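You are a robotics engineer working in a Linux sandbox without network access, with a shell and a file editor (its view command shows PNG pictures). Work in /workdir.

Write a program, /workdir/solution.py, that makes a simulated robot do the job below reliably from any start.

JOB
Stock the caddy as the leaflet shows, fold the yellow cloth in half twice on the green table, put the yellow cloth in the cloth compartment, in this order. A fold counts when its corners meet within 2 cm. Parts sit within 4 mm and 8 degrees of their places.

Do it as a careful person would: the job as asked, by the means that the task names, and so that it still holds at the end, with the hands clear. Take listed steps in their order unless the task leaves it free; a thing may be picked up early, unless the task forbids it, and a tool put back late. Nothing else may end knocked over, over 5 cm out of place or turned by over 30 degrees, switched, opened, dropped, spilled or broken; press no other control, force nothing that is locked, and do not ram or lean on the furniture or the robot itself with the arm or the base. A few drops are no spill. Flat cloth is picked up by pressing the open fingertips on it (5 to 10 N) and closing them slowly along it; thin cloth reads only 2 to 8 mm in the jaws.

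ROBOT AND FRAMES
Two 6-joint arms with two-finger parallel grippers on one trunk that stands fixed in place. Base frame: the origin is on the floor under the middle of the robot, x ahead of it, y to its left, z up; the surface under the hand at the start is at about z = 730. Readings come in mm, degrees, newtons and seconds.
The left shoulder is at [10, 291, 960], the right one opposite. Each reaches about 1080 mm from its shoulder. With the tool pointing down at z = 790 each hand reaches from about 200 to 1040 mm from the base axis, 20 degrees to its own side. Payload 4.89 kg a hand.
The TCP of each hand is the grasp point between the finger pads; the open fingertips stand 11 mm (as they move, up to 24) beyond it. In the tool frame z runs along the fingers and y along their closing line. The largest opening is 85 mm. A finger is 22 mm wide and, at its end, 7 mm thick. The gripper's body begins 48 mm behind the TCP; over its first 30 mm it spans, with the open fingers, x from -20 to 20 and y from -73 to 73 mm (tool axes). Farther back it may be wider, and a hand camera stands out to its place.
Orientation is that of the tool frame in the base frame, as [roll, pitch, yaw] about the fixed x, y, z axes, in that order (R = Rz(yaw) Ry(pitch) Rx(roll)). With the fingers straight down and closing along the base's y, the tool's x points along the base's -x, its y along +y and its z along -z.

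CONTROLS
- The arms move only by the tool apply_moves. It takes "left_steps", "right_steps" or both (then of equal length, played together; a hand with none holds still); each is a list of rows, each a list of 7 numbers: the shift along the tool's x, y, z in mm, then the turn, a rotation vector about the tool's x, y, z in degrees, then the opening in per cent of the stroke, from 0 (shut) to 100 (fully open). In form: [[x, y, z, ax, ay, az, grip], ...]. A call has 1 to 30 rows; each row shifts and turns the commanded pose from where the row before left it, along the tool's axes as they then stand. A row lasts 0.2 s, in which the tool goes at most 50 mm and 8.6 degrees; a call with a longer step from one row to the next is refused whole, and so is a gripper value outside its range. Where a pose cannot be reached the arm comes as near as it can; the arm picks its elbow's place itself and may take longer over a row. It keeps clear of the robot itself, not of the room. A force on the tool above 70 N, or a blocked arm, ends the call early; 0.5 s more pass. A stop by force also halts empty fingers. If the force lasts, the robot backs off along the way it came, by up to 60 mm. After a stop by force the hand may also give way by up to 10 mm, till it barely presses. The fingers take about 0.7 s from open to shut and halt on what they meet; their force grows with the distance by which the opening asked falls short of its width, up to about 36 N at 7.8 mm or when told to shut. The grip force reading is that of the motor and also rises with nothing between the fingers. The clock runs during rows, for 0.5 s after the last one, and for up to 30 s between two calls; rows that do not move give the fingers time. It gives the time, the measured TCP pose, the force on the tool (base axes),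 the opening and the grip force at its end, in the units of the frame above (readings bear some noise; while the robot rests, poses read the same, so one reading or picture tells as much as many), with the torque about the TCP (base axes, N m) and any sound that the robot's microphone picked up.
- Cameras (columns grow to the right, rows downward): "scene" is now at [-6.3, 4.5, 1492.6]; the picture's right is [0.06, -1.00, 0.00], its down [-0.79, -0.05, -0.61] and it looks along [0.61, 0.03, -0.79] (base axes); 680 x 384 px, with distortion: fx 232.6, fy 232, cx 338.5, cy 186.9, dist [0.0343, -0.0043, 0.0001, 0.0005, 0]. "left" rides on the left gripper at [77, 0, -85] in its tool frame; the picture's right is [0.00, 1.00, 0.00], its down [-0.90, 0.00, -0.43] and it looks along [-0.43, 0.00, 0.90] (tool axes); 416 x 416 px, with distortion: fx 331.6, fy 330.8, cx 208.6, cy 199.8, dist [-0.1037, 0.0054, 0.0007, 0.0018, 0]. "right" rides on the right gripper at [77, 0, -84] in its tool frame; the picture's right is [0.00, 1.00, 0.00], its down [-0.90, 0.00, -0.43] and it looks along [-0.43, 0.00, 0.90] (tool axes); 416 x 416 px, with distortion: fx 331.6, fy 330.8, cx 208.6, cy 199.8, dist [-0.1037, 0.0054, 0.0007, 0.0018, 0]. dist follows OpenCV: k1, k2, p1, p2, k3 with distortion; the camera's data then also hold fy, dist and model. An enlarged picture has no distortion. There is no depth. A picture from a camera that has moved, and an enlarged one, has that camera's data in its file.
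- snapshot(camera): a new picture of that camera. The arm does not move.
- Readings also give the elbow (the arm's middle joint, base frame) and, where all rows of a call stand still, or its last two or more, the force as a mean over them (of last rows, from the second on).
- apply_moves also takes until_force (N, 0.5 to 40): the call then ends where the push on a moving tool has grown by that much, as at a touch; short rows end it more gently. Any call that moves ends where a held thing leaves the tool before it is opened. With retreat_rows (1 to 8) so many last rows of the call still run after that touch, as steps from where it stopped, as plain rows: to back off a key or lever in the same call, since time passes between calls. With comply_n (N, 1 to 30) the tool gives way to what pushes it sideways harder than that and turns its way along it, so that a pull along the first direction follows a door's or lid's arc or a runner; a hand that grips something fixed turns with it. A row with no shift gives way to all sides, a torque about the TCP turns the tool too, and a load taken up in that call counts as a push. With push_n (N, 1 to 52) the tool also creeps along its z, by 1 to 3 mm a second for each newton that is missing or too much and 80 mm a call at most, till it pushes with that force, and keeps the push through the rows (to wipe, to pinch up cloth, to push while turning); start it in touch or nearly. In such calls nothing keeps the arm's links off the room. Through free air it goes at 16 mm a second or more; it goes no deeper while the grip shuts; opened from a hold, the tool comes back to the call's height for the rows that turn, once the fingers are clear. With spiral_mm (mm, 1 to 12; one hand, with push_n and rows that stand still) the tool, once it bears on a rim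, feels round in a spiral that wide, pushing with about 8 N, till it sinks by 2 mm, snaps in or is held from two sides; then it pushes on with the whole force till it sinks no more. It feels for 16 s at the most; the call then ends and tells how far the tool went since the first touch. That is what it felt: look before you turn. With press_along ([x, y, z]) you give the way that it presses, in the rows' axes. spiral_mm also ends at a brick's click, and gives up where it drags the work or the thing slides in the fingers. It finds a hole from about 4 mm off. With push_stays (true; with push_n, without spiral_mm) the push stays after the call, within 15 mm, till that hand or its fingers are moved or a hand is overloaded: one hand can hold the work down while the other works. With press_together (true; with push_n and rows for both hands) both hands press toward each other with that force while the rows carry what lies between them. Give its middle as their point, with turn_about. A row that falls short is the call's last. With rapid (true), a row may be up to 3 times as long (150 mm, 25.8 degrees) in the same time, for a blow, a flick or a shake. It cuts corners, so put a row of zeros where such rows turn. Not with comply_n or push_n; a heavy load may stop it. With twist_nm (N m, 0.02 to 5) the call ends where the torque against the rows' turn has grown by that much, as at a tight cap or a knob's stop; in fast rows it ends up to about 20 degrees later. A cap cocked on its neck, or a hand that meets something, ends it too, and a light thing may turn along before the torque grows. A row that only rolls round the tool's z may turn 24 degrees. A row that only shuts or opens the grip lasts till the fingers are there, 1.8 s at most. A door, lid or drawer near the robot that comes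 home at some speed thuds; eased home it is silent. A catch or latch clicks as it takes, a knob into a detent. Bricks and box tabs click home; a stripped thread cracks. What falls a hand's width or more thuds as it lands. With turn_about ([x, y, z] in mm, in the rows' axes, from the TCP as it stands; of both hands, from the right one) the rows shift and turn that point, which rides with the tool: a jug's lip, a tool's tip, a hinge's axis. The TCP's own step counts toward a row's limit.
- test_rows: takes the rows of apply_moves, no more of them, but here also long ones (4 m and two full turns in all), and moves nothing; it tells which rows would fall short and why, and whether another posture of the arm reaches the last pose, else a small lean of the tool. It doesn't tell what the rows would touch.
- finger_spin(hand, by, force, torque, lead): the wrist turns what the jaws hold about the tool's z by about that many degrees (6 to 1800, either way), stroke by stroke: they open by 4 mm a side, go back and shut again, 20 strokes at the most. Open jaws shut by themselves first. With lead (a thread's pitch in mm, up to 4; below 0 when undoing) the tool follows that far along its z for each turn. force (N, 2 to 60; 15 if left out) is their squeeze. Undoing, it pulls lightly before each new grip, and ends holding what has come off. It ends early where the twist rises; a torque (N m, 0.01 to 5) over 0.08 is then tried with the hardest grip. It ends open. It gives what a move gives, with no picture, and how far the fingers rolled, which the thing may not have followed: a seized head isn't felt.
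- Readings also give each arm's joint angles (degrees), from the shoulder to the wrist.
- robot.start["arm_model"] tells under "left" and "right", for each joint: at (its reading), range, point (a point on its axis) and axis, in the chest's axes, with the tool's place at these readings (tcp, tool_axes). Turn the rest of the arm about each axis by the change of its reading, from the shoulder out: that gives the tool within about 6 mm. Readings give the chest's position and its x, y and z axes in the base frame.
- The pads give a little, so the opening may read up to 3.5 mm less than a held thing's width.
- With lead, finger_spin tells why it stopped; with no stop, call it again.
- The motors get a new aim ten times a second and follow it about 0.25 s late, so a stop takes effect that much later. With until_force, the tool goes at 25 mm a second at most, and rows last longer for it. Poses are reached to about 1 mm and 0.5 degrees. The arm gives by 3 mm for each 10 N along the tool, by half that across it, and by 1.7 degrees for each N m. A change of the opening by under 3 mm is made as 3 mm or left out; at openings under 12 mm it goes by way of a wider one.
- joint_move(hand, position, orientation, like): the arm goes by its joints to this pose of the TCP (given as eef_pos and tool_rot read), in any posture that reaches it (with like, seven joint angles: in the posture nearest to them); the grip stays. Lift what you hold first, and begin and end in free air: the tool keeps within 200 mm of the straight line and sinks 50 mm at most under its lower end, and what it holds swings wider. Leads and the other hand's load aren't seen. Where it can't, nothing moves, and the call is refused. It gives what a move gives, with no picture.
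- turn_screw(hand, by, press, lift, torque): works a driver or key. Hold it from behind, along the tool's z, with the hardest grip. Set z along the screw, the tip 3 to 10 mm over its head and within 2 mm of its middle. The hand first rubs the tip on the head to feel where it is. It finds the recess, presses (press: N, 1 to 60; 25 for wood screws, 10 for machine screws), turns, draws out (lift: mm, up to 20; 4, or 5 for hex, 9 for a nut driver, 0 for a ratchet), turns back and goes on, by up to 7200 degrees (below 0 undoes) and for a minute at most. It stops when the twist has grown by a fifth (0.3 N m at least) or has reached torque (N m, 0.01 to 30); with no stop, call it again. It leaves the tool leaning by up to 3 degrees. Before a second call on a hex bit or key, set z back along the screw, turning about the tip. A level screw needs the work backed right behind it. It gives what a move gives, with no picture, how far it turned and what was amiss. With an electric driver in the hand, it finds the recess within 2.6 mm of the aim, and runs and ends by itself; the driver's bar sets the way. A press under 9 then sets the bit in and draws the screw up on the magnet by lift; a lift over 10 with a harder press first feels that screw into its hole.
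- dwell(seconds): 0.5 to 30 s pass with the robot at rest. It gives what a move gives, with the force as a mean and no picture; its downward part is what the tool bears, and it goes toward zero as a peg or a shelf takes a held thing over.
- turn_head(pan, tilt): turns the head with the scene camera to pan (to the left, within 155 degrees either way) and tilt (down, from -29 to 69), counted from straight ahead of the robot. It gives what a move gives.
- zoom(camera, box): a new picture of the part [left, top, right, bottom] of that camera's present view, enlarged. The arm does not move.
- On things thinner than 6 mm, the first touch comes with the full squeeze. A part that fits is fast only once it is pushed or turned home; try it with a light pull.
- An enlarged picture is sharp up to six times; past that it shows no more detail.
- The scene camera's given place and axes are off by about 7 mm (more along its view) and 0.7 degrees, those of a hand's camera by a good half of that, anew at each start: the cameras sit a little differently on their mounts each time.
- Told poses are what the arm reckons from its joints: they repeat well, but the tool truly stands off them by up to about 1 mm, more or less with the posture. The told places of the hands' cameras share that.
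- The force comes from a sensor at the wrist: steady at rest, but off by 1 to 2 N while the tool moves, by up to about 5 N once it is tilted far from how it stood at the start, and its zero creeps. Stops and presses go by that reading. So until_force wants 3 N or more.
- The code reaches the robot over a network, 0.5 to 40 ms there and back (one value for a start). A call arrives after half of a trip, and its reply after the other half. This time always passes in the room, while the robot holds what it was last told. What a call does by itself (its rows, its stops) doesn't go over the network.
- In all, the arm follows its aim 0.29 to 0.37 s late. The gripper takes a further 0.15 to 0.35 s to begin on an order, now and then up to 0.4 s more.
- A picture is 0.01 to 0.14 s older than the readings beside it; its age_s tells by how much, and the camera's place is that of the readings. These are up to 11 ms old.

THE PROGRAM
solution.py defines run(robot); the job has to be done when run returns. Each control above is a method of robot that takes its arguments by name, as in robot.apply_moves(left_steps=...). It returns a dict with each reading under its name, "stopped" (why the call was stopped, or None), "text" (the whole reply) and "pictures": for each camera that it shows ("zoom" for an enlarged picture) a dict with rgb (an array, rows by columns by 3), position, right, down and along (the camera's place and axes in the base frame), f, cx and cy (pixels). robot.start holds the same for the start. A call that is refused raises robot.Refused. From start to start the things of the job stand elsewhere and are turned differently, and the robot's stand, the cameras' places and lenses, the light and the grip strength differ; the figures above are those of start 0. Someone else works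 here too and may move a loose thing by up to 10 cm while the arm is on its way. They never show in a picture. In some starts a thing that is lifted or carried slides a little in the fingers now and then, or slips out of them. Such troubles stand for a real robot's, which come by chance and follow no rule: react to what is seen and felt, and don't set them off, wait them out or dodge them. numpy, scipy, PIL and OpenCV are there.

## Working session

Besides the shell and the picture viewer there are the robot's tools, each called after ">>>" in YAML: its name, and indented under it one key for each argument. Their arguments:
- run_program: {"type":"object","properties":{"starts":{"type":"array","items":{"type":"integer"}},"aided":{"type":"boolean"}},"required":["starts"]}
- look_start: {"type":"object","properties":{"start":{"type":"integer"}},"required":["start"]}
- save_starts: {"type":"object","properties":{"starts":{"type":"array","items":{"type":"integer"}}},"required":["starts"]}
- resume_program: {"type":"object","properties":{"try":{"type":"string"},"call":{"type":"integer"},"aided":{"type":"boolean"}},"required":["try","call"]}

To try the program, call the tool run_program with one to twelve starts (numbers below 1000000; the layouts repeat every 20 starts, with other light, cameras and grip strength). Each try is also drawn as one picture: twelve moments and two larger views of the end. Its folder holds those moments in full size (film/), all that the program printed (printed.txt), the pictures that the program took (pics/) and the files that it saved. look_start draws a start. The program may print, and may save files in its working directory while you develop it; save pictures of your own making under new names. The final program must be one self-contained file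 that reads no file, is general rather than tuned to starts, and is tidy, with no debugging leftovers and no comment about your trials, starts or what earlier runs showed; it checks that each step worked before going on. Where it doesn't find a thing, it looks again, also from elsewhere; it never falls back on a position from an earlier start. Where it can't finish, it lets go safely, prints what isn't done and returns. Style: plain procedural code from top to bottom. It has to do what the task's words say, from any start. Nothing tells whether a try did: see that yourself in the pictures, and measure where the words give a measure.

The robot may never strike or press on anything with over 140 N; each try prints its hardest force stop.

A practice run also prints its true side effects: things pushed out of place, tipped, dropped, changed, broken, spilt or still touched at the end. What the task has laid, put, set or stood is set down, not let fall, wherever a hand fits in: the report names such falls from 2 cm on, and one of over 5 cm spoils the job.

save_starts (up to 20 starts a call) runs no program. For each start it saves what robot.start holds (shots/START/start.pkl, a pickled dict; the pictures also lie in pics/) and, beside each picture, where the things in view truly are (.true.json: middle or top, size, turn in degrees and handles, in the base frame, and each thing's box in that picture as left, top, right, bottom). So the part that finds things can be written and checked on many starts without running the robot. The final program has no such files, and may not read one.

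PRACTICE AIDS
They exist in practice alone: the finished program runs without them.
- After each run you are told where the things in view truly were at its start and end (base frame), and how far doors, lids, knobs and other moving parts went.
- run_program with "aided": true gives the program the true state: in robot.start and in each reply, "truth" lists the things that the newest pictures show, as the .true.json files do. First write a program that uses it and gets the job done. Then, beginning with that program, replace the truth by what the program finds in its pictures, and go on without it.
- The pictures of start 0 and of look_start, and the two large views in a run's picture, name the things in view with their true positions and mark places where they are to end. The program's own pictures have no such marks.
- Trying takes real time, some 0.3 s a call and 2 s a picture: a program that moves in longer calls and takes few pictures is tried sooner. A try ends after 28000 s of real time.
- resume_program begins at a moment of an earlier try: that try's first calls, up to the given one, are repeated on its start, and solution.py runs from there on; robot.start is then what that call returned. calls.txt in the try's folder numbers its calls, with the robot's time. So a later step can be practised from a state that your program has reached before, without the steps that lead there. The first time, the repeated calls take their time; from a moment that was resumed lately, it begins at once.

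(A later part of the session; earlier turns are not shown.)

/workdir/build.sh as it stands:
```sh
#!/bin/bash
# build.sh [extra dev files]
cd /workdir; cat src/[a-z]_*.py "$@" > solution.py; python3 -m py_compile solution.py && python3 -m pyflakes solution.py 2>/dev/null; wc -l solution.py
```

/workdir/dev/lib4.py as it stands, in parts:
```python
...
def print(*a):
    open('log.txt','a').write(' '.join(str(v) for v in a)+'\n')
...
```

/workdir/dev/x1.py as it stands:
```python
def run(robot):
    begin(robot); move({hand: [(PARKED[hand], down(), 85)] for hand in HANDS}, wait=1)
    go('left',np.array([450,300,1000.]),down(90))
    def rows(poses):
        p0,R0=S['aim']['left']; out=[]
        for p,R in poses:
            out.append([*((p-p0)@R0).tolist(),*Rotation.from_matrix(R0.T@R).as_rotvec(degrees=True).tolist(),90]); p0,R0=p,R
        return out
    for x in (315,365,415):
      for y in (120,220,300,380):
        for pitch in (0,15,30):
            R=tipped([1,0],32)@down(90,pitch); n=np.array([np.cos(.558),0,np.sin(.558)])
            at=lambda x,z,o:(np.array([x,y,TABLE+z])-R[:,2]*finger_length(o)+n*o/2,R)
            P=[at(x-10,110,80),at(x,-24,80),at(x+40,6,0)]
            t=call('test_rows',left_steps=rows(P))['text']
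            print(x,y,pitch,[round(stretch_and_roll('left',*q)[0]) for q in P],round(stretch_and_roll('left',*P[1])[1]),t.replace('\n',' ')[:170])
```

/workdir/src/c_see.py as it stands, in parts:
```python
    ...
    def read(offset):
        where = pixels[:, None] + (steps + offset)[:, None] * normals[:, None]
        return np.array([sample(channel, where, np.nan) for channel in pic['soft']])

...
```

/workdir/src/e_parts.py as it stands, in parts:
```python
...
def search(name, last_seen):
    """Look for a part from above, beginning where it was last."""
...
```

```bash
cd /workdir && cat src/e_parts.py src/c_see.py
```

```text
# ---------------------------------------------------------------- first look

def calibrate(hand):
    """Look at the caddy's rims from three sides to learn how the hand's camera sits and where the caddy is."""
    for attempt in range(3):
        pics = []
        for x, y, yaw, lean in ((-60, 40, 80, 0), (-120, 0, 0, 0), (-50, -40, -90, -10)):
            R = down(S['caddy'][2] + yaw * SIDE[hand], lean)
            go(hand, *view(in_caddy([x, y * SIDE[hand], 25]), R, 245), wait=2)
            pics.append(call('snapshot', camera=hand)['pictures'][hand])
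        mount, caddy, support = fit_mount(pics, S['caddy'])
        if support > 400:
            S['mount'][hand], S['caddy'] = mount, caddy
            return park(hand)
        park(hand)
        S['caddy'] = caddy_from_head()
    raise RuntimeError("the caddy's holders weren't made out")


def caddy_from_head():
    for pan, tilt in ((None, None), (0, 52), (-25, 48), (25, 48)):
        if pan is not None:
            call('turn_head', pan=pan, tilt=tilt)
        score, caddy = spot_caddy(head_picture(), (650, -50), 380)
        if score > 0.6:
            pic = head_picture(in_caddy([0, 0, 10], caddy), 330)
            return fit_caddy(pic, match_rims(pic, caddy, 21, np.arange(-6, 7, 1.5)))[0]
    raise RuntimeError("the caddy wasn't found")


def survey():
    move({hand: [(PARKED[hand], down(), 85)] for hand in HANDS}, wait=1)
    S['caddy'] = caddy_from_head()
    calibrate('left')
    calibrate('right')
    S['head shift'] = flat(S['caddy'] - caddy_from_head())
    wide = dict(S['wide'], position=S['wide']['position'] + S['head shift'])
    S['table'] = table_bounds(wide, S['caddy'])
    score, S['leaflet'] = find_leaflet(wide, S['caddy'])
    if score < 0.4:
        raise RuntimeError("the leaflet wasn't found")
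    parts_from_head()


def loose_parts():
    return [name for name in PARTS if name not in S['stocked']]


def parts_from_head():
    """Note where the head sees parts standing on the table."""
    near, right, _ = S['table']
    centre = np.array([near + 270, right + 250, TABLE])
    pic = head_picture(centre, 580)
    for name in S['stocked']:
        blank_out(pic, name, S['parts'][name])
    for name in loose_parts():
        score, pose = spot_part(pic, name, centre, 300)
        if score > 0.4:
            S['parts'][name] = pose
            blank_out(pic, name, pose)


def parts_from_hand(wanted, around, half):
    """Note the parts that the right hand's camera shows clearly near a point. Tells whether the wanted one, which
    may also have fallen over, is among them."""
    pic, seen = snapshot('right'), []
    for name in S['stocked']:
        blank_out(pic, name, S['parts'][name])
    for name in loose_parts():
        fits = [fit_resting(pic, name, S['parts'][name]) if name in S['parts'] else (None, 0.0)]
        for fallen in (False, True):
            if not fallen or (name == wanted and (max(fit[1] for fit in fits) < 0.85 or name in S['dropped'])):
                score, pose = spot_part(pic, name, flat(around, TABLE), half, fallen)
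                if score > 0.35:
                    fits.append(fit_resting(pic, name, pose))
        pose, agreement = max(fits, key=lambda fit: fit[1])
        if agreement > 0.68:
            S['parts'][name] = same_way_up(name, pose)
            blank_out(pic, name, pose)
            seen.append(name)
    return wanted in seen


def flipped(name, pose):
    return pose[0] + pose[1][:, 2] * height(name), pose[1] @ turn([180, 0, 0])


def same_way_up(name, pose):
    """The outlines of two parts don't tell top from foot, so what was known of that is kept."""
    known = S['parts'].get(name)
    if name in ('fuse pack', 'heat paste') and known and known[1][:, 2] @ pose[1][:, 2] < -0.7:
        return flipped(name, pose)
    return pose


def search(name, last_seen):
    """Look for a part from above, beginning where it was last."""
    near, right, _ = S['table']
    spots = [np.array([near + x, right + y, TABLE]) for x in (130, 330, 480) for y in (130, 330, 530)]
    for spot in [flat(last_seen, TABLE)] + sorted(spots, key=lambda spot: norm(spot[:2] - last_seen[:2])):
        poses = [view(spot, down(0, lean), distance) for distance in (330, 400, 470) for lean in (-8, 5, 20, 35)]
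        points = hand_points(85)
        for p, R in poses:
            if p[2] > TABLE + 150 and reachable('right', p, R) and clearance(p + points @ R.T) > 25:
                travel('right', p, R, 85)
                if parts_from_hand(name, spot, 170):
                    return
                break
    park('right')
    parts_from_head()
    if name not in S['parts']:
        raise RuntimeError(f"the {name} wasn't found")


# ---------------------------------------------------------------- stocking the caddy
# How a part is held is told by its foot and its axes in the tool frame.

def backed_off(p, R, z):
    """The pose moved back along the fingers to a height over the table."""
    return p + R[:, 2] * (TABLE + z - p[2]) / R[2, 2], R


def held_pose(held):
    p, R = measured('right')
    return p + R @ held[0], R @ held[1]


def upright_lean(held):
    """The lean of the hand at which the held part stands upright."""
    return heading(-held[1][::-2, 2])


def next_lean(held, lean):
    """The lean at which a part that was taken at this lean can rest most nearly upright."""
    leans = [a for a in (lean, lean - 90, lean + 90) if -60 < a < 50]
    return min(leans, key=lambda a: abs(wrap(a - upright_lean(held))))


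def fits_holder(name, held, span, lean):
    return span == PARTS[name]['width'] and abs(upright_lean(held) - lean) < 5 and -10 < lean < 34


def grasps(name):
    """The ways to close the right hand on a part as it rests: effort, yaw, lean, pose, span and how it is held."""
    foot, axes = S['parts'][name]
    axis, part = axes[:, 2], PARTS[name]
    if name == 'fuse pack':
        closings = [(axes[:, k], span) for k, span in ((1, part['width']), (0, 50)) if abs(axes[2, k]) < 0.5]
    elif abs(axis[2]) > 0.7:
        closings = [(flat(way(angle)), part['width']) for angle in range(0, 180, 15)]
    else:
        closings = [(unit(np.cross(UP, axis)), part['width'])]
    for closing, span in closings:
        for yaw in (wrap(heading(closing) - 90), wrap(heading(closing) + 90)):
            for lean in (0, 8, -8, 16, -16, 24, -24, 32, 36, 45, -45, -55):
                R = down(yaw, lean)
                below = 10 * abs(R[2, 2]) + 11 * abs(R[2, 0])
                pads = foot + axis * (part['hold'] + below if axis[2] > 0.7 else height(name) * (0.62 + 0.3 * axis[2]))
                pads[2] = max(pads[2], TABLE + below + 3)
                p = pads - R[:, 2] * (finger_length(span) - 10)
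                own = axes if name == 'fuse pack' else np.c_[np.cross(R[:, 1], axis), R[:, 1], axis]
                held = ((foot - p) @ R * [1, 0, 1], R.T @ own)
                if fits_holder(name, held, span, lean):
                    effort = abs(yaw) / 30 + abs(lean) / 3
                else:
                    effort = 14 + abs(wrap(next_lean(held, lean) - upright_lean(held))) / 6 + abs(yaw) / 60 + abs(lean) / 30
                yield effort, yaw, lean, (p, R), span, held


def plan_grasp(name):
    """The grasp with the most room and the least effort: its lean, pose, span and how the part is then held."""
    best = (np.inf,)
    for effort, yaw, lean, (p, R), span, held in sorted(grasps(name), key=lambda grasp: grasp[0]):
        high = backed_off(p, R, 150)[0]
        if effort < best[0] and reachable('right', p, R) and reachable('right', high, R):
            points = hand_points(span + JAW_ROOM) @ R.T
            room = min(clearance(q + points, name) for q in np.linspace(p, high, 5))
            cost = effort + max(0, 12 - room) + 10 * max(0, 4 - room)
            if cost < best[0] and (p + points)[:, 2].min() > TABLE + 1:
                best = (cost, lean, (p, R), span, held)
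    if best[0] == np.inf:
        raise RuntimeError(f'the {name} is out of reach')
    return best[1:]


def pick(name):
    """Take a part as it rests. Gives the hand's lean, the span in the jaws and how the part is held, or None."""
    for attempt in range(4):
        before = middle(name, S['parts'][name])
        _, pose, span, _ = plan_grasp(name)
        travel('right', *backed_off(*pose, 150), span + JAW_ROOM)
        if not parts_from_hand(name, before, 130):
            return None
        lean, pose, span, _ = plan_grasp(name)
        if norm(middle(name, S['parts'][name]) - before) > 25:
            continue
        top = max((S['parts'][name][0] + corners @ S['parts'][name][1].T)[:, 2].max() for _, corners in pieces(name))
        travel('right', *backed_off(*pose, 150), span + JAW_ROOM, then=[backed_off(*pose, top - TABLE + 42)])
        closer, agreement = fit_resting(snapshot('right'), name, S['parts'][name])
        shift = middle(name, closer) - middle(name, S['parts'][name])
        if agreement > 0.5 and norm(shift) < 3:
            break
    else:
        return None
    _, _, _, held = plan_grasp(name)
    p, R = pose[0] + shift, pose[1]
    reached = go('right', p, until_force=4) or norm(measured('right')[0] - p) < 2
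    if reached:
        go('right', opening=span - 10)
    if not reached or abs(width('right') - span + 1) > 4:
        go('right', opening=span + JAW_ROOM, wait=2)
        go('right', *backed_off(p, R, 150))
        return None
    del S['parts'][name]
    return lean, span, (held[0] + (p - measured('right')[0]) @ R * [1, 0, 1], held[1])


def load_points(name, span, held):
    """Points on the hand and on the part in it, in the tool frame."""
    corners = np.vstack([corners[::3] if len(corners) > 8 else corners for _, corners in pieces(name)])
    return np.vstack([hand_points(span), held[0] + np.vstack([corners, corners * [1, 1, 0.6]]) @ held[1].T])


def carry(name, span, held, p, R):
    """Take the held part to a pose, no higher than its way needs. Tells whether it is still in the fingers."""
    points = load_points(name, span, held)
    start = S['aim']['right']
    for rise in range(45, 200, 20):
        first = backed_off(*start, start[0][2] - TABLE + rise) if start[1][2, 2] < -0.8 else (start[0] + UP * rise, start[1])
        lowest = (p + points @ R.T)[:, 2].min() - TABLE
        stations = [first] + route('right', first, (p + UP * max(0, rise - lowest), R))
        clouds = [q + points @ A.T for q, A in along_route(stations)]
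        if min(min(clearance(cloud), cloud[:, 2].min() - TABLE) for cloud in clouds) > 12:
            break
    move({'right': stations + [(p, R)]}, step=32, wait=1)
    return abs(width('right') - span) < 5 and not S['reply']['stopped']


def set_down(name, span, held, lean):
    """Put the held part on a free spot of the table, as nearly upright as the grasp allows."""
    near, right, _ = S['table']
    body, hand = load_points(name, span, held)[len(hand_points(span)):], hand_points(span + JAW_ROOM)
    here, best = measured('right')[0], (np.inf,)
    for yaw in range(-180, 180, 30):
        R = down(yaw, next_lean(held, lean))
        axis = R @ held[1][:, 2]
        awkward = abs(wrap(heading(-axis))) / 15 if abs(axis[2]) < 0.7 else abs(yaw) / 60
        for spot in ((near + x, right + y) for x in range(100, 400, 45) for y in range(80, 330, 45)):
            p = flat(np.subtract(spot, (body @ R.T).mean(0)[:2]), TABLE - (body @ R.T)[:, 2].min())
            effort = awkward + norm(p - here) / 150
            if effort < best[0] and reachable('right', p, R) and reachable('right', p + UP * 130, R):
                cost = effort + max(0, 60 - clearance(p + body @ R.T)) / 4 + max(0, 20 - clearance(p + hand @ R.T))
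                if cost < best[0]:
                    best = (cost, p, R)
    _, p, R = best
    if not carry(name, span, held, p + UP * 18, R):
        return False
    go('right', p - UP * 4, step=4, until_force=4)
    S['parts'][name] = held_pose(held)
    go('right', opening=span + JAW_ROOM, wait=1)
    go('right', *backed_off(*S['aim']['right'], 150))
    return True


def over_holder(name, held, z):
    """The hand's pose that holds the part upright over its holder, with its foot at a height over the table."""
    R = down(S['caddy'][2], upright_lean(held))
    return in_caddy([*PARTS[name]['place'][:2], z]) - R @ held[0], R


def upside_down(pic, name, pose):
    """Whether a held fuse pack lacks its print on top, or the heat paste shows its label's lines the wrong way up."""
    foot, axes = pose
    light = tones(pic)[2]
    if name == 'fuse pack':
        top = sample(light, project(pic, foot + (grid(1, 0.1) * [17, 4, 0] + UP * height(name)) @ axes.T))
        return np.percentile(top, 70) - np.percentile(top, 10) < 0.25
    if name == 'heat paste':
        facing = heading((pic['position'] - foot) @ axes)
        heights = np.arange(8, 30.1, 0.5)
        side = np.array([[flat(14 * way(facing + angle), z) for angle in range(-40, 41, 8)] for z in heights])
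        profile = np.median(sample(light, project(pic, foot + side @ axes.T)), axis=1)
        return heights[3:-3][np.argmax(profile[:-6] + profile[6:] - 2 * profile[3:-3])] < 18.5
    return False


def refind_caddy(pic):
    """Correct the caddy's pose from a hand's picture. Tells whether enough of its rims were seen."""
    for half, angles in ((6, (0,)), (120, range(-12, 13, 3))):
        caddy, support = fit_caddy(pic, match_rims(pic, S['caddy'], half, angles))
        if support > 45:
            shift = flat(caddy - S['caddy'])
            S['caddy'] = caddy
            for name in S['stocked']:
                S['parts'][name] = holder_pose(name)
            return norm(shift)
    return None


def holder_pose(name):
    return in_caddy([*PARTS[name]['place'][:2], CADDY_FLOOR]), spin(S['caddy'][2])


def insert(name, span, held, lean):
    """Set the held part into its holder, or else back on the table. Tells whether it went into the holder."""
    rim = PARTS[name]['place'][2]
    for attempt in range(3):
        if not carry(name, span, held, *over_holder(name, held, rim + 20)):
            return False
        pic = snapshot('right')
        shift = refind_caddy(pic)
        if shift is None or shift < 8:
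            break
    if name in S['dropped'] and upside_down(pic, name, held_pose(held)):
        set_down(name, span, flipped(name, held), lean)
        return False
    axis = held[1][:, 2]
    off_centre = fit_state(pic, name, lambda x: held_pose((held[0] + [0, x[0], 0] + x[1] * axis, held[1])), (0, 0), (0.5, 3))[2][0]
    p, R = over_holder(name, (held[0] + [0, np.clip(off_centre, -1, 1), 0], held[1]), rim + 12)
    go('right', p, R, wait=1)
    go('right', shifted('right', flat(p - measured('right')[0])))
    go('right', shifted('right', -UP * (rim + 18 - CADDY_FLOOR)), step=4, until_force=6)
    for limit, feeling in ((CADDY_FLOOR + 3, {}), (rim - 5.5, {'spiral_mm': 4})):
        if held_pose(held)[0][2] > TABLE + limit and width('right') > span - 5:
            move({'right': [(None,)] * 6}, push_n=9, press_along=(-UP @ R).tolist(), **feeling)
    if held_pose(held)[0][2] > TABLE + rim - 5.5 and not S['reply']['stopped'] and width('right') > span - 5:
        set_down(name, span, held, lean)
        return False
    go('right', opening=span + (4 if name == 'tape roll' else 9), wait=1)
    go('right', lifted('right', 150), wait=1)
    return True


def seated(name):
    """Whether the right hand's camera sees the part standing in its holder, from where it is or from the side."""
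    for yaw in (None, -50, 40):
        if yaw is not None:
            travel('right', *view(holder_pose(name)[0], down(yaw, 8), 270), 85)
        pic = snapshot('right')
        refind_caddy(pic)
        pose, agreement = fit_resting(pic, name, holder_pose(name))
        likely = likeness(pic, name, pose, np.zeros((1, 3)))[0]
        if agreement > 0.5 and likely > 0.25 and norm(pose[0] - holder_pose(name)[0]) < 3.5:
            return True
    return False


def stock(name):
    last_seen = in_caddy([0, -230, 0])
    for attempt in range(10):
        if name not in S['parts']:
            search(name, last_seen)
        grasp = pick(name)
        if grasp is None:
            last_seen = S['parts'].pop(name)[0]
            continue
        lean, span, held = grasp
        taken = measured('right')[0]
        if not fits_holder(name, held, span, lean):
            set_down(name, span, held, lean)
        elif insert(name, span, held, lean) and seated(name):
            S['stocked'].append(name)
            S['parts'][name] = holder_pose(name)
            return
        if name not in S['parts']:
            S['dropped'].add(name)
            last_seen = (taken + measured('right')[0]) / 2
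    raise RuntimeError(f"the {name} didn't get into its holder")


# ---------------------------------------------------------------- pictures

def project(pic, points):
    rays = np.asarray(points, float) - pic['position']
    depth = np.maximum(rays @ pic['along'], 1.0)
    x, y = rays @ pic['right'] / depth, rays @ pic['down'] / depth
    if pic.get('dist') is not None:
        k1, k2, p1, p2 = pic['dist'][:4]
        r2 = np.minimum(x * x + y * y, 3.0)
        radial = 1 + k1 * r2 + k2 * r2 * r2
        x, y = x * radial + 2 * p1 * x * y + p2 * (r2 + 2 * x * x), y * radial + p1 * (r2 + 2 * y * y) + 2 * p2 * x * y
    return np.stack([pic['f'] * x + pic['cx'], pic.get('fy', pic['f']) * y + pic['cy']], -1)


def sample(image, pixels, outside=0.0):
    return map_coordinates(image, [pixels[..., 1], pixels[..., 0]], order=1, cval=outside)


def remounted(pic, error):
    """The picture with its camera shifted and turned by the error of its mount."""
    axes = np.array([pic['right'], pic['down'], pic['along']])
    right, downward, along = turn(error[3:]) @ axes
    return dict(pic, position=pic['position'] + error[:3] @ axes, right=right, down=downward, along=along)


def tones(pic):
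    """Greenness, warmth and lightness of each pixel; the last two are counted from the table's."""
    if 'tones' not in pic:
        r, g, b = np.log(cv2.GaussianBlur(pic['rgb'].astype(np.float32), (0, 0), 0.8) + 8).transpose(2, 0, 1)
        green, warm, light = g - (r + b) / 2, r - b, (r + g + b) / 3
        table = (green > 0.13) & (green < 0.42) & (g > r + 0.08) & (g > b - 0.05)
        if table.mean() > 0.01:
            warm, light = warm - np.median(warm[table]), light - np.median(light[table])
        else:
            warm, light = warm + 0.25, light - np.median(light)
        pic['tones'] = green, warm, light
    return pic['tones']


def coloured(pic, colour):
    """How well each pixel shows a colour, from 0 to 1."""
    if colour not in pic:
        fits = [np.clip(0.5 + np.minimum(tone - low, high - tone) / blur, 0, 1)
                for tone, (low, high), blur in zip(tones(pic), COLOURS[colour], (0.05, 0.1, 0.25))]
        pic[colour] = fits[0] * fits[1] * fits[2]
    return pic[colour]


def sweep(pic, image, points, shifts, outside=0.0):
    """The image's mean over the points, for each shift of them."""
    return sample(image, project(pic, shifts[:, None] + points), outside).mean(1)


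def trace(pic, pixels, normals, span, ridge=0.0):
    """The clearest edge, or bright ridge of this half width, within a span along each normal, and its strength."""
    if 'soft' not in pic:
        pic['soft'] = np.sqrt(cv2.GaussianBlur(pic['rgb'].astype(np.float32), (0, 0), 0.7) + 8).transpose(2, 0, 1)
    steps = np.arange(-span, span + 0.1, 0.25)

    def read(offset):
        where = pixels[:, None] + (steps + offset)[:, None] * normals[:, None]
        return np.array([sample(channel, where, np.nan) for channel in pic['soft']])

    if ridge:
        middle, before, after = (np.log(read(offset).mean(0)) for offset in (0, -ridge, ridge))
        strength = 28 * np.minimum(middle - before, middle - after) + 6 * (2 * middle - before - after)
    else:
        strength = np.linalg.norm(read(1.0) - read(-1.0), axis=0)
    strength = np.nan_to_num(strength)
    best = (strength * (1 - 0.3 * (steps / span) ** 2)).argmax(1)
    peak = strength[np.arange(len(best)), best] * ((best > 0) & (best < len(steps) - 1))
    return pixels + steps[best, None] * normals, peak
```

```bash
cd /workdir && python3 - <<'E'
import re
t=open('dev/f_cloth_025.py').read()
for n in ('flaw','flaws','iron','spread','tips','corner_tips','corners_of','square_up'):
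    m=re.search(r'^def %s\(.*?(?=^def |\Z)'%n,t,re.S|re.M)
    if m: print(m.group(0))
print(re.findall(r'^def (\w+)',t,re.M))
E
```

```text
def flaw(cloth, point):
    """How much the outline at a point differs from a flat corner's. Under 1 is as good as flat."""
    return max(abs(wedge(cloth, point, 16)[1] - 104) / 22, abs(wedge(cloth, point, 40)[1] - 95) / 14)



def flaws(cloth):
    """For each corner of a cloth that lies nearly flat: how far it is from lying right. Under 1 is flat."""
    corners = corners_of(cloth)
    short = np.maximum(0, CLOTH - 4 - sides_of(corners))
    return np.array([flaw(cloth, corner) for corner in corners]) + (short + np.roll(short, 1)) / 30



def iron(cloth, corner):
    """Wipe a corner flat: one finger stays on the cloth while the other slides out over the corner."""
    inward = unit(cloth[1].mean(0) - corner)
    depth = np.clip(240 - norm(cloth[1].mean(0) - corner), 45, 60)
    spot, options = corner + depth * inward, []
    for hand in HANDS:
        for yaw in heading(inward) + np.array([90, -90]):
            leans = [pinch_lean(hand, q, yaw, opening) for q, opening in ((spot, 0), (spot - 36 * inward, 72))]
            if None not in leans:
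                options.append((max(map(abs, leans)) + 15 * (hand == 'right'), hand, yaw, max(leans, key=abs)))
    if options:
        _, hand, yaw, lean = min(options)
        if hand == 'right':
            go('left', shifted('left', [-60, 200, 0]))
        if hover({hand: (spot, down(yaw, lean), None)}, 0):
            press({hand: spot}, 6)
            slide_fingers({hand: -36 * inward}, 0, 72, 70, 8)



def spread(cloth):
    """Work the cloth until it lies flat, and give it as it then lies."""
    used, strokes = [], np.zeros(4)
    for attempt in range(30):
        faults = flaws(cloth)
        if openness(cloth) > 0.93 and faults.max() < 1:
            return cloth
        worst = np.argmax(faults - strokes)
        if openness(cloth) > 0.82 and sides_of(corners_of(cloth)).min() > 222 and strokes[worst] < 2 and strokes.sum() < 5:
            iron(cloth, corners_of(cloth)[worst])
            strokes[worst] += 1
        else:
            plan = best_edge(cloth, used)
            used, strokes = stretch_edge(*plan) if plan else drag_out(cloth, used), np.zeros(4)
        cloth = look_at_cloth(work_area())
    raise RuntimeError("the yellow cloth didn't come to lie flat")


# ---------------------------------------------------------------- folding the cloth and putting it away


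def tips(cloth):
    """The points where the outline juts out."""
    outline, found = cloth[0], []
    bends = cv2.approxPolyDP(outline.astype(np.float32)[:, None], 4, True)[:, 0].astype(float)
    for point in sorted(bends, key=lambda point: wedge(cloth, point, 40)[1]):
        inward, angle = wedge(cloth, point, 40)
        if angle < 155 and all(norm(point - other) > 22 for other in found):
            close = outline[np.hypot(*(outline - point).T) < 14]
            found.append(close[np.argmin(close @ inward)])
    return found



def corners_of(cloth):
    """The corners of a cloth that lies as a rectangle: near right, far right, far left and near left."""
    angle = wrap(cv2.minAreaRect(cloth[0].astype(np.float32))[2], 90)
    return np.array([cloth[0][np.argmax(cloth[0] @ way(angle + a))] for a in (-135, -45, 45, 135)])



['cloth_in', 'cloth_from_head', 'look_down', 'look_at_cloth', 'openness', 'wedge', 'bluntness', 'flaw', 'tips', 'corners_of', 'sides_of', 'work_area', 'fingertips_at', 'stretched_to', 'pinch_lean', 'press', 'slide_fingers', 'hover', 'pinch', 'let_go', 'holding_at', 'carry_cloth', 'drag_out', 'lay_ends', 'plan_edge', 'best_edge', 'stretch_edge', 'iron', 'flaws', 'spread', 'lay_doubled', 'first_fold', 'second_fold', 'put_away']
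```

```bash
cd /workdir && ./build.sh dev/x1.py
```

```text
1595 solution.py
```

>>> run_program:
  starts: [15]
  aided: true

```text
start 15: the program ran to its end; ended at 6 s after 38 calls; force stops 0; side effects: none; picture: runs/062_start15/film.png
truly, at the start (base frame, mm): contact spray can middle [673.0, -204.0, 778.0], turned 60.0 degrees; screen cleaner middle [604.0, -189.0, 775.0], turned 145.0 degrees; dusting brush middle [405.0, -188.0, 768.0], turned -56.0 degrees; solder dispenser middle [427.0, -277.0, 761.0], turned 20.0 degrees; heat paste middle [698.0, -124.0, 749.0], turned -34.0 degrees; orange tape roll middle [532.0, -180.0, 739.0], turned 154.0 degrees; fuse pack middle [540.0, -272.0, 745.0], turned 11.0 degrees; yellow cloth middle [588.0, 366.0, 746.0], its own corners [[477.0, 368.0, 733.0], [540.0, 346.0, 731.0], [679.0, 301.0, 733.0], [593.0, 468.0, 734.0]], 27% lying open; green table top [698.0, 177.0, 730.0], turned -90.0 degrees; cloth compartment top [619.0, 10.0, 736.0], turned -90.0 degrees; grey caddy middle [553.0, 10.0, 744.0], turned -90.0 degrees; leaflet middle [898.0, 39.0, 863.0], turned -93.0 degrees
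truly, at the end (base frame, mm): contact spray can middle [673.0, -204.0, 778.0], turned 60.0 degrees; screen cleaner middle [604.0, -189.0, 775.0], turned 145.0 degrees; dusting brush middle [405.0, -188.0, 768.0], turned -56.0 degrees; solder dispenser middle [427.0, -277.0, 761.0], turned 20.0 degrees; heat paste middle [698.0, -124.0, 749.0], turned -34.0 degrees; orange tape roll middle [532.0, -180.0, 739.0], turned 154.0 degrees; fuse pack middle [540.0, -272.0, 745.0], turned 11.0 degrees; yellow cloth middle [588.0, 366.0, 746.0], its own corners [[477.0, 368.0, 733.0], [540.0, 346.0, 731.0], [679.0, 301.0, 733.0], [593.0, 468.0, 734.0]], 27% lying open; green table top [698.0, 177.0, 730.0], turned -90.0 degrees; cloth compartment top [619.0, 10.0, 736.0], turned -90.0 degrees; folded blue t-shirt middle [588.0, -602.0, 759.0], turned -89.0 degrees; folded blue t-shirt middle [584.0, -612.0, 739.0], turned -91.0 degrees; grey caddy middle [553.0, 10.0, 744.0], turned -90.0 degrees
eet the robot's body; short by 54.0 mm and 9.0 degrees; no clear posture reaches the last pose from here; i
315 380 15 [67, 96, 83] 81 left hand would fall short: row 1, 2, 3 (row 1: the arm would meet the robot's body; short by 46.0 mm and 9.0 degrees; no clear posture reaches the last pose from here; i
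315 380 30 [110, 142, 135] 101 left hand would fall short: row 1, 2, 3 (row 1: the arm would meet the robot's body; short by 30.0 mm and 7.0 degrees; no clear posture reaches the last pose from here; i
365 120 0 [253, 256, 252] 120 every row is in reach
365 120 15 [309, 306, 307] 132 every row is in reach
365 120 30 [371, 365, 369] 147 every row is in reach
365 220 0 [172, 180, 174] 104 every row is in reach
365 220 15 [223, 226, 224] 117 every row is in reach
365 220 30 [278, 278, 281] 132 every row is in reach
365 300 0 [119, 131, 122] 87 left hand would fall short: row 1, 2, 3 (row 1: the arm would meet the robot's body; short by 17.0 mm and 4.0 degrees; no clear posture reaches the last pose from here; i
365 300 15 [161, 173, 168] 102 every row is in reach
365 300 30 [210, 221, 220] 117 every row is in reach
365 380 0 [91, 97, 85] 65 left hand would fall short: row 1, 2, 3 (row 1: the arm would meet the robot's body; short by 31.0 mm and 6.0 degrees; another posture of the arm reaches the last pose)
365 380 15 [112, 135, 126] 83 left hand would fall short: row 1, 2, 3 (row 1: the arm would meet the robot's body; short by 22.0 mm and 5.0 degrees; no clear posture reaches the last pose from here; i
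365 380 30 [152, 180, 175] 98 left hand would fall short: row 2, 3 (row 2: the arm would meet the robot's body; short by 132.0 mm and 0.0 degrees; another posture of the arm reaches the last pose)
415 120 0 [283, 289, 285] 116 every row is in reach
415 120 15 [336, 336, 336] 127 every row is in reach
415 120 30 [393, 391, 395] 141 every row is in reach
415 220 0 [211, 220, 215] 102 every row is in reach
415 220 15 [256, 262, 261] 113 every row is in reach
415 220 30 [307, 312, 314] 127 every row is in reach
415 300 0 [165, 177, 170] 87 every row is in reach
415 300 15 [202, 214, 211] 100 every row is in reach
415 300 30 [246, 260, 259] 113 every row is in reach
415 380 0 [139, 149, 141] 71 left hand would fall short: row 1, 2, 3 (row 1: the arm would meet the robot's body; short by 7.0 mm and 2.0 degrees; no clear posture reaches the last pose from here; it
415 380 15 [161, 180, 174] 84 every row is in reach
415 380 30 [197, 223, 219] 97 every row is in reach
```

```bash
cd /workdir && cut -c1-130 runs/062_start15/printed.txt | head -12; cat sum.sh xm.sh pick.py; sed -n 1,60p dev/ty.py; ls runs | tail -30
```

```text
315 120 0 [227, 228, 223] 125 every row is in reach
315 120 15 [288, 281, 281] 138 every row is in reach
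315 120 30 [353, 343, 348] 153 every row is in reach
315 220 0 [138, 145, 137] 107 left hand would fall short: row 1, 2, 3 (row 1: the arm would meet the robot's body; short by 12.0 m
315 220 15 [195, 193, 191] 123 every row is in reach
315 220 30 [255, 249, 252] 139 every row is in reach
315 300 0 [79, 91, 77] 85 left hand would fall short: row 1, 2, 3 (row 1: the arm would meet the robot's body; short by 39.0 mm an
315 300 15 [125, 135, 129] 105 left hand would fall short: row 1, 2, 3 (row 1: the arm would meet the robot's body; short by 19.0 
315 300 30 [179, 185, 184] 123 every row is in reach
315 380 0 [82, 59, 40] 52 left hand would fall short: row 1, 2, 3 (row 1: the arm would meet the robot's body; short by 54.0 mm an
315 380 15 [67, 96, 83] 81 left hand would fall short: row 1, 2, 3 (row 1: the arm would meet the robot's body; short by 46.0 mm a
315 380 30 [110, 142, 135] 101 left hand would fall short: row 1, 2, 3 (row 1: the arm would meet the robot's body; short by 30.0 
#!/bin/bash
r=$1; shift
for s in "$@"; do echo "== $s"; grep -E '^(LOOK|NOTE|FLAT|FOLD|STOW)' runs/${r}_start$s/log.txt | sed -e 's/sides //; s/open //' | cut -c1-170 | awk '/^NOTE edge/{printf "%s%s%s ",$3,substr($4,2,1),substr($5,1,1); next} /^NOTE square /{printf "SQ %s ", $3; next} /^NOTE squared/{next} /^LOOK/{printf "%s %s|", $2,$6; next} /^NOTE variant/{printf "v%s ",$3; next} {print}'; done
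#!/bin/bash
# xm.sh RUN... : logs + one row per run
cd /workdir; for r in "$@"; do d=$(ls -d runs/${r}_* | head -1); echo == $r; grep "^T \|^NOTE var\|^LOOK\|STOP" $d/log.txt | sed 's/ F \[.*\] | / | /' | cut -c1-170; tail -3 $d/printed.txt; done
python3 - "$@" <<'P'
import sys,glob,cv2,numpy as np
rows=[]; SZ=200
for r in sys.argv[1:]:
    d=glob.glob(f'runs/{r}_*')[0]
    fs=sorted(glob.glob(d+'/x*.png'))+sorted(glob.glob(d+'/top*.png'))[1:]
    rows.append([cv2.resize(cv2.imread(f)[120:340,120:340] if 'top' in f else cv2.imread(f),(SZ,SZ),interpolation=cv2.INTER_AREA) for f in fs])
if max(map(len,rows))<2: rows=[sum(rows,[])]
rows=[np.hstack(r) for r in rows]; W=max(r.shape[1] for r in rows)
cv2.imwrite('pics/m.png',np.vstack([np.pad(r,((0,0),(0,W-r.shape[1]),(0,0))) for r in rows]))
P
import sys,glob,cv2,numpy as np
run=sys.argv[1]; H=int(sys.argv[2]); C=int(sys.argv[3]); ims=[]
for a in sys.argv[4:]:
    s,ks=a.split(':')
    for k in ks.split(','):
        f=glob.glob(f'runs/{run}_start{s}/top{int(k):02d}*.png')[0]; im=cv2.imread(f)[40:420,40:420]; im=cv2.resize(im,(H,H),interpolation=cv2.INTER_AREA); cv2.putText(im,s+' '+k,(2,14),0,.55,(255,255,255),2); ims.append(im)
rows=[np.hstack(ims[i:i+C]) for i in range(0,len(ims),C)]; W=max(r.shape[1] for r in rows)
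cv2.imwrite('pics/m.png',np.vstack([np.pad(r,((0,0),(0,W-r.shape[1]),(0,0))) for r in rows]))
import sys; sys.path.insert(0,'/workdir/dev'); from mock import *
os.makedirs('/tmp/mock',exist_ok=True); os.chdir('/tmp/mock'); open('log.txt','w'); G={}; exec(open('/workdir/solution.py').read(),G)
m=Mock(17,[f'/workdir/runs/056_start17/pics/{k}_left.png' for k in sys.argv[1].split(',')]); m.r['truth']=m.T
am=m.apply_moves; import sys as _s
def f(**kw):
    n=max(len(v) for k,v in kw.items() if 'steps' in k); worst=[999,0,0,999,999]; H=G['HANDS']
    for i in range(n):
        r=am(**{k:v[i:i+1] for k,v in kw.items() if 'steps' in k}); sr=[G['stretch_and_roll'](h,*m.P[h]) for h in H]; a,b=(G['arm_line'](h,*m.P[h]) for h in H)
        pts=[m.P[h][0]+G['hand_points'](int(r[h+'_width']))@m.P[h][1].T for h in H]
        worst=[min(worst[0],np.linalg.norm(a[:,None]-b,axis=2).min()),max(worst[1],max(a for a,b in sr)),max(worst[2],max(abs(b) for a,b in sr)),min(worst[3],min(G['clearance'](p) for p in pts)),min(worst[4],min(p[G['hand_points'](int(r[h+'_width']))[:,2]<-30,2].min()-730 for p,h in zip(pts,H)))]
    print(_s._getframe(5).f_code.co_name,*[int(x) for x in worst],end=' | '); return r
m.apply_moves=f
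G['run'](m); print(); print(''.join(l[:70]+'\n' for l in open('log.txt') if l.startswith(('NOTE v','LOOK'))))
033_start5
034_start5
035_start5
036_start5
037_start5
038_start5
039_start5
040_start5
041_start5
042_start5
043_start5
044_start5
045_start5
046_start5
047_start5
048_start5
049_start5
050_start5
051_start17
052_start17
053_start17
054_start17
055_start17
056_start17
057_start17
058_start17
059_start17
060_start17
061_start15
062_start15
```

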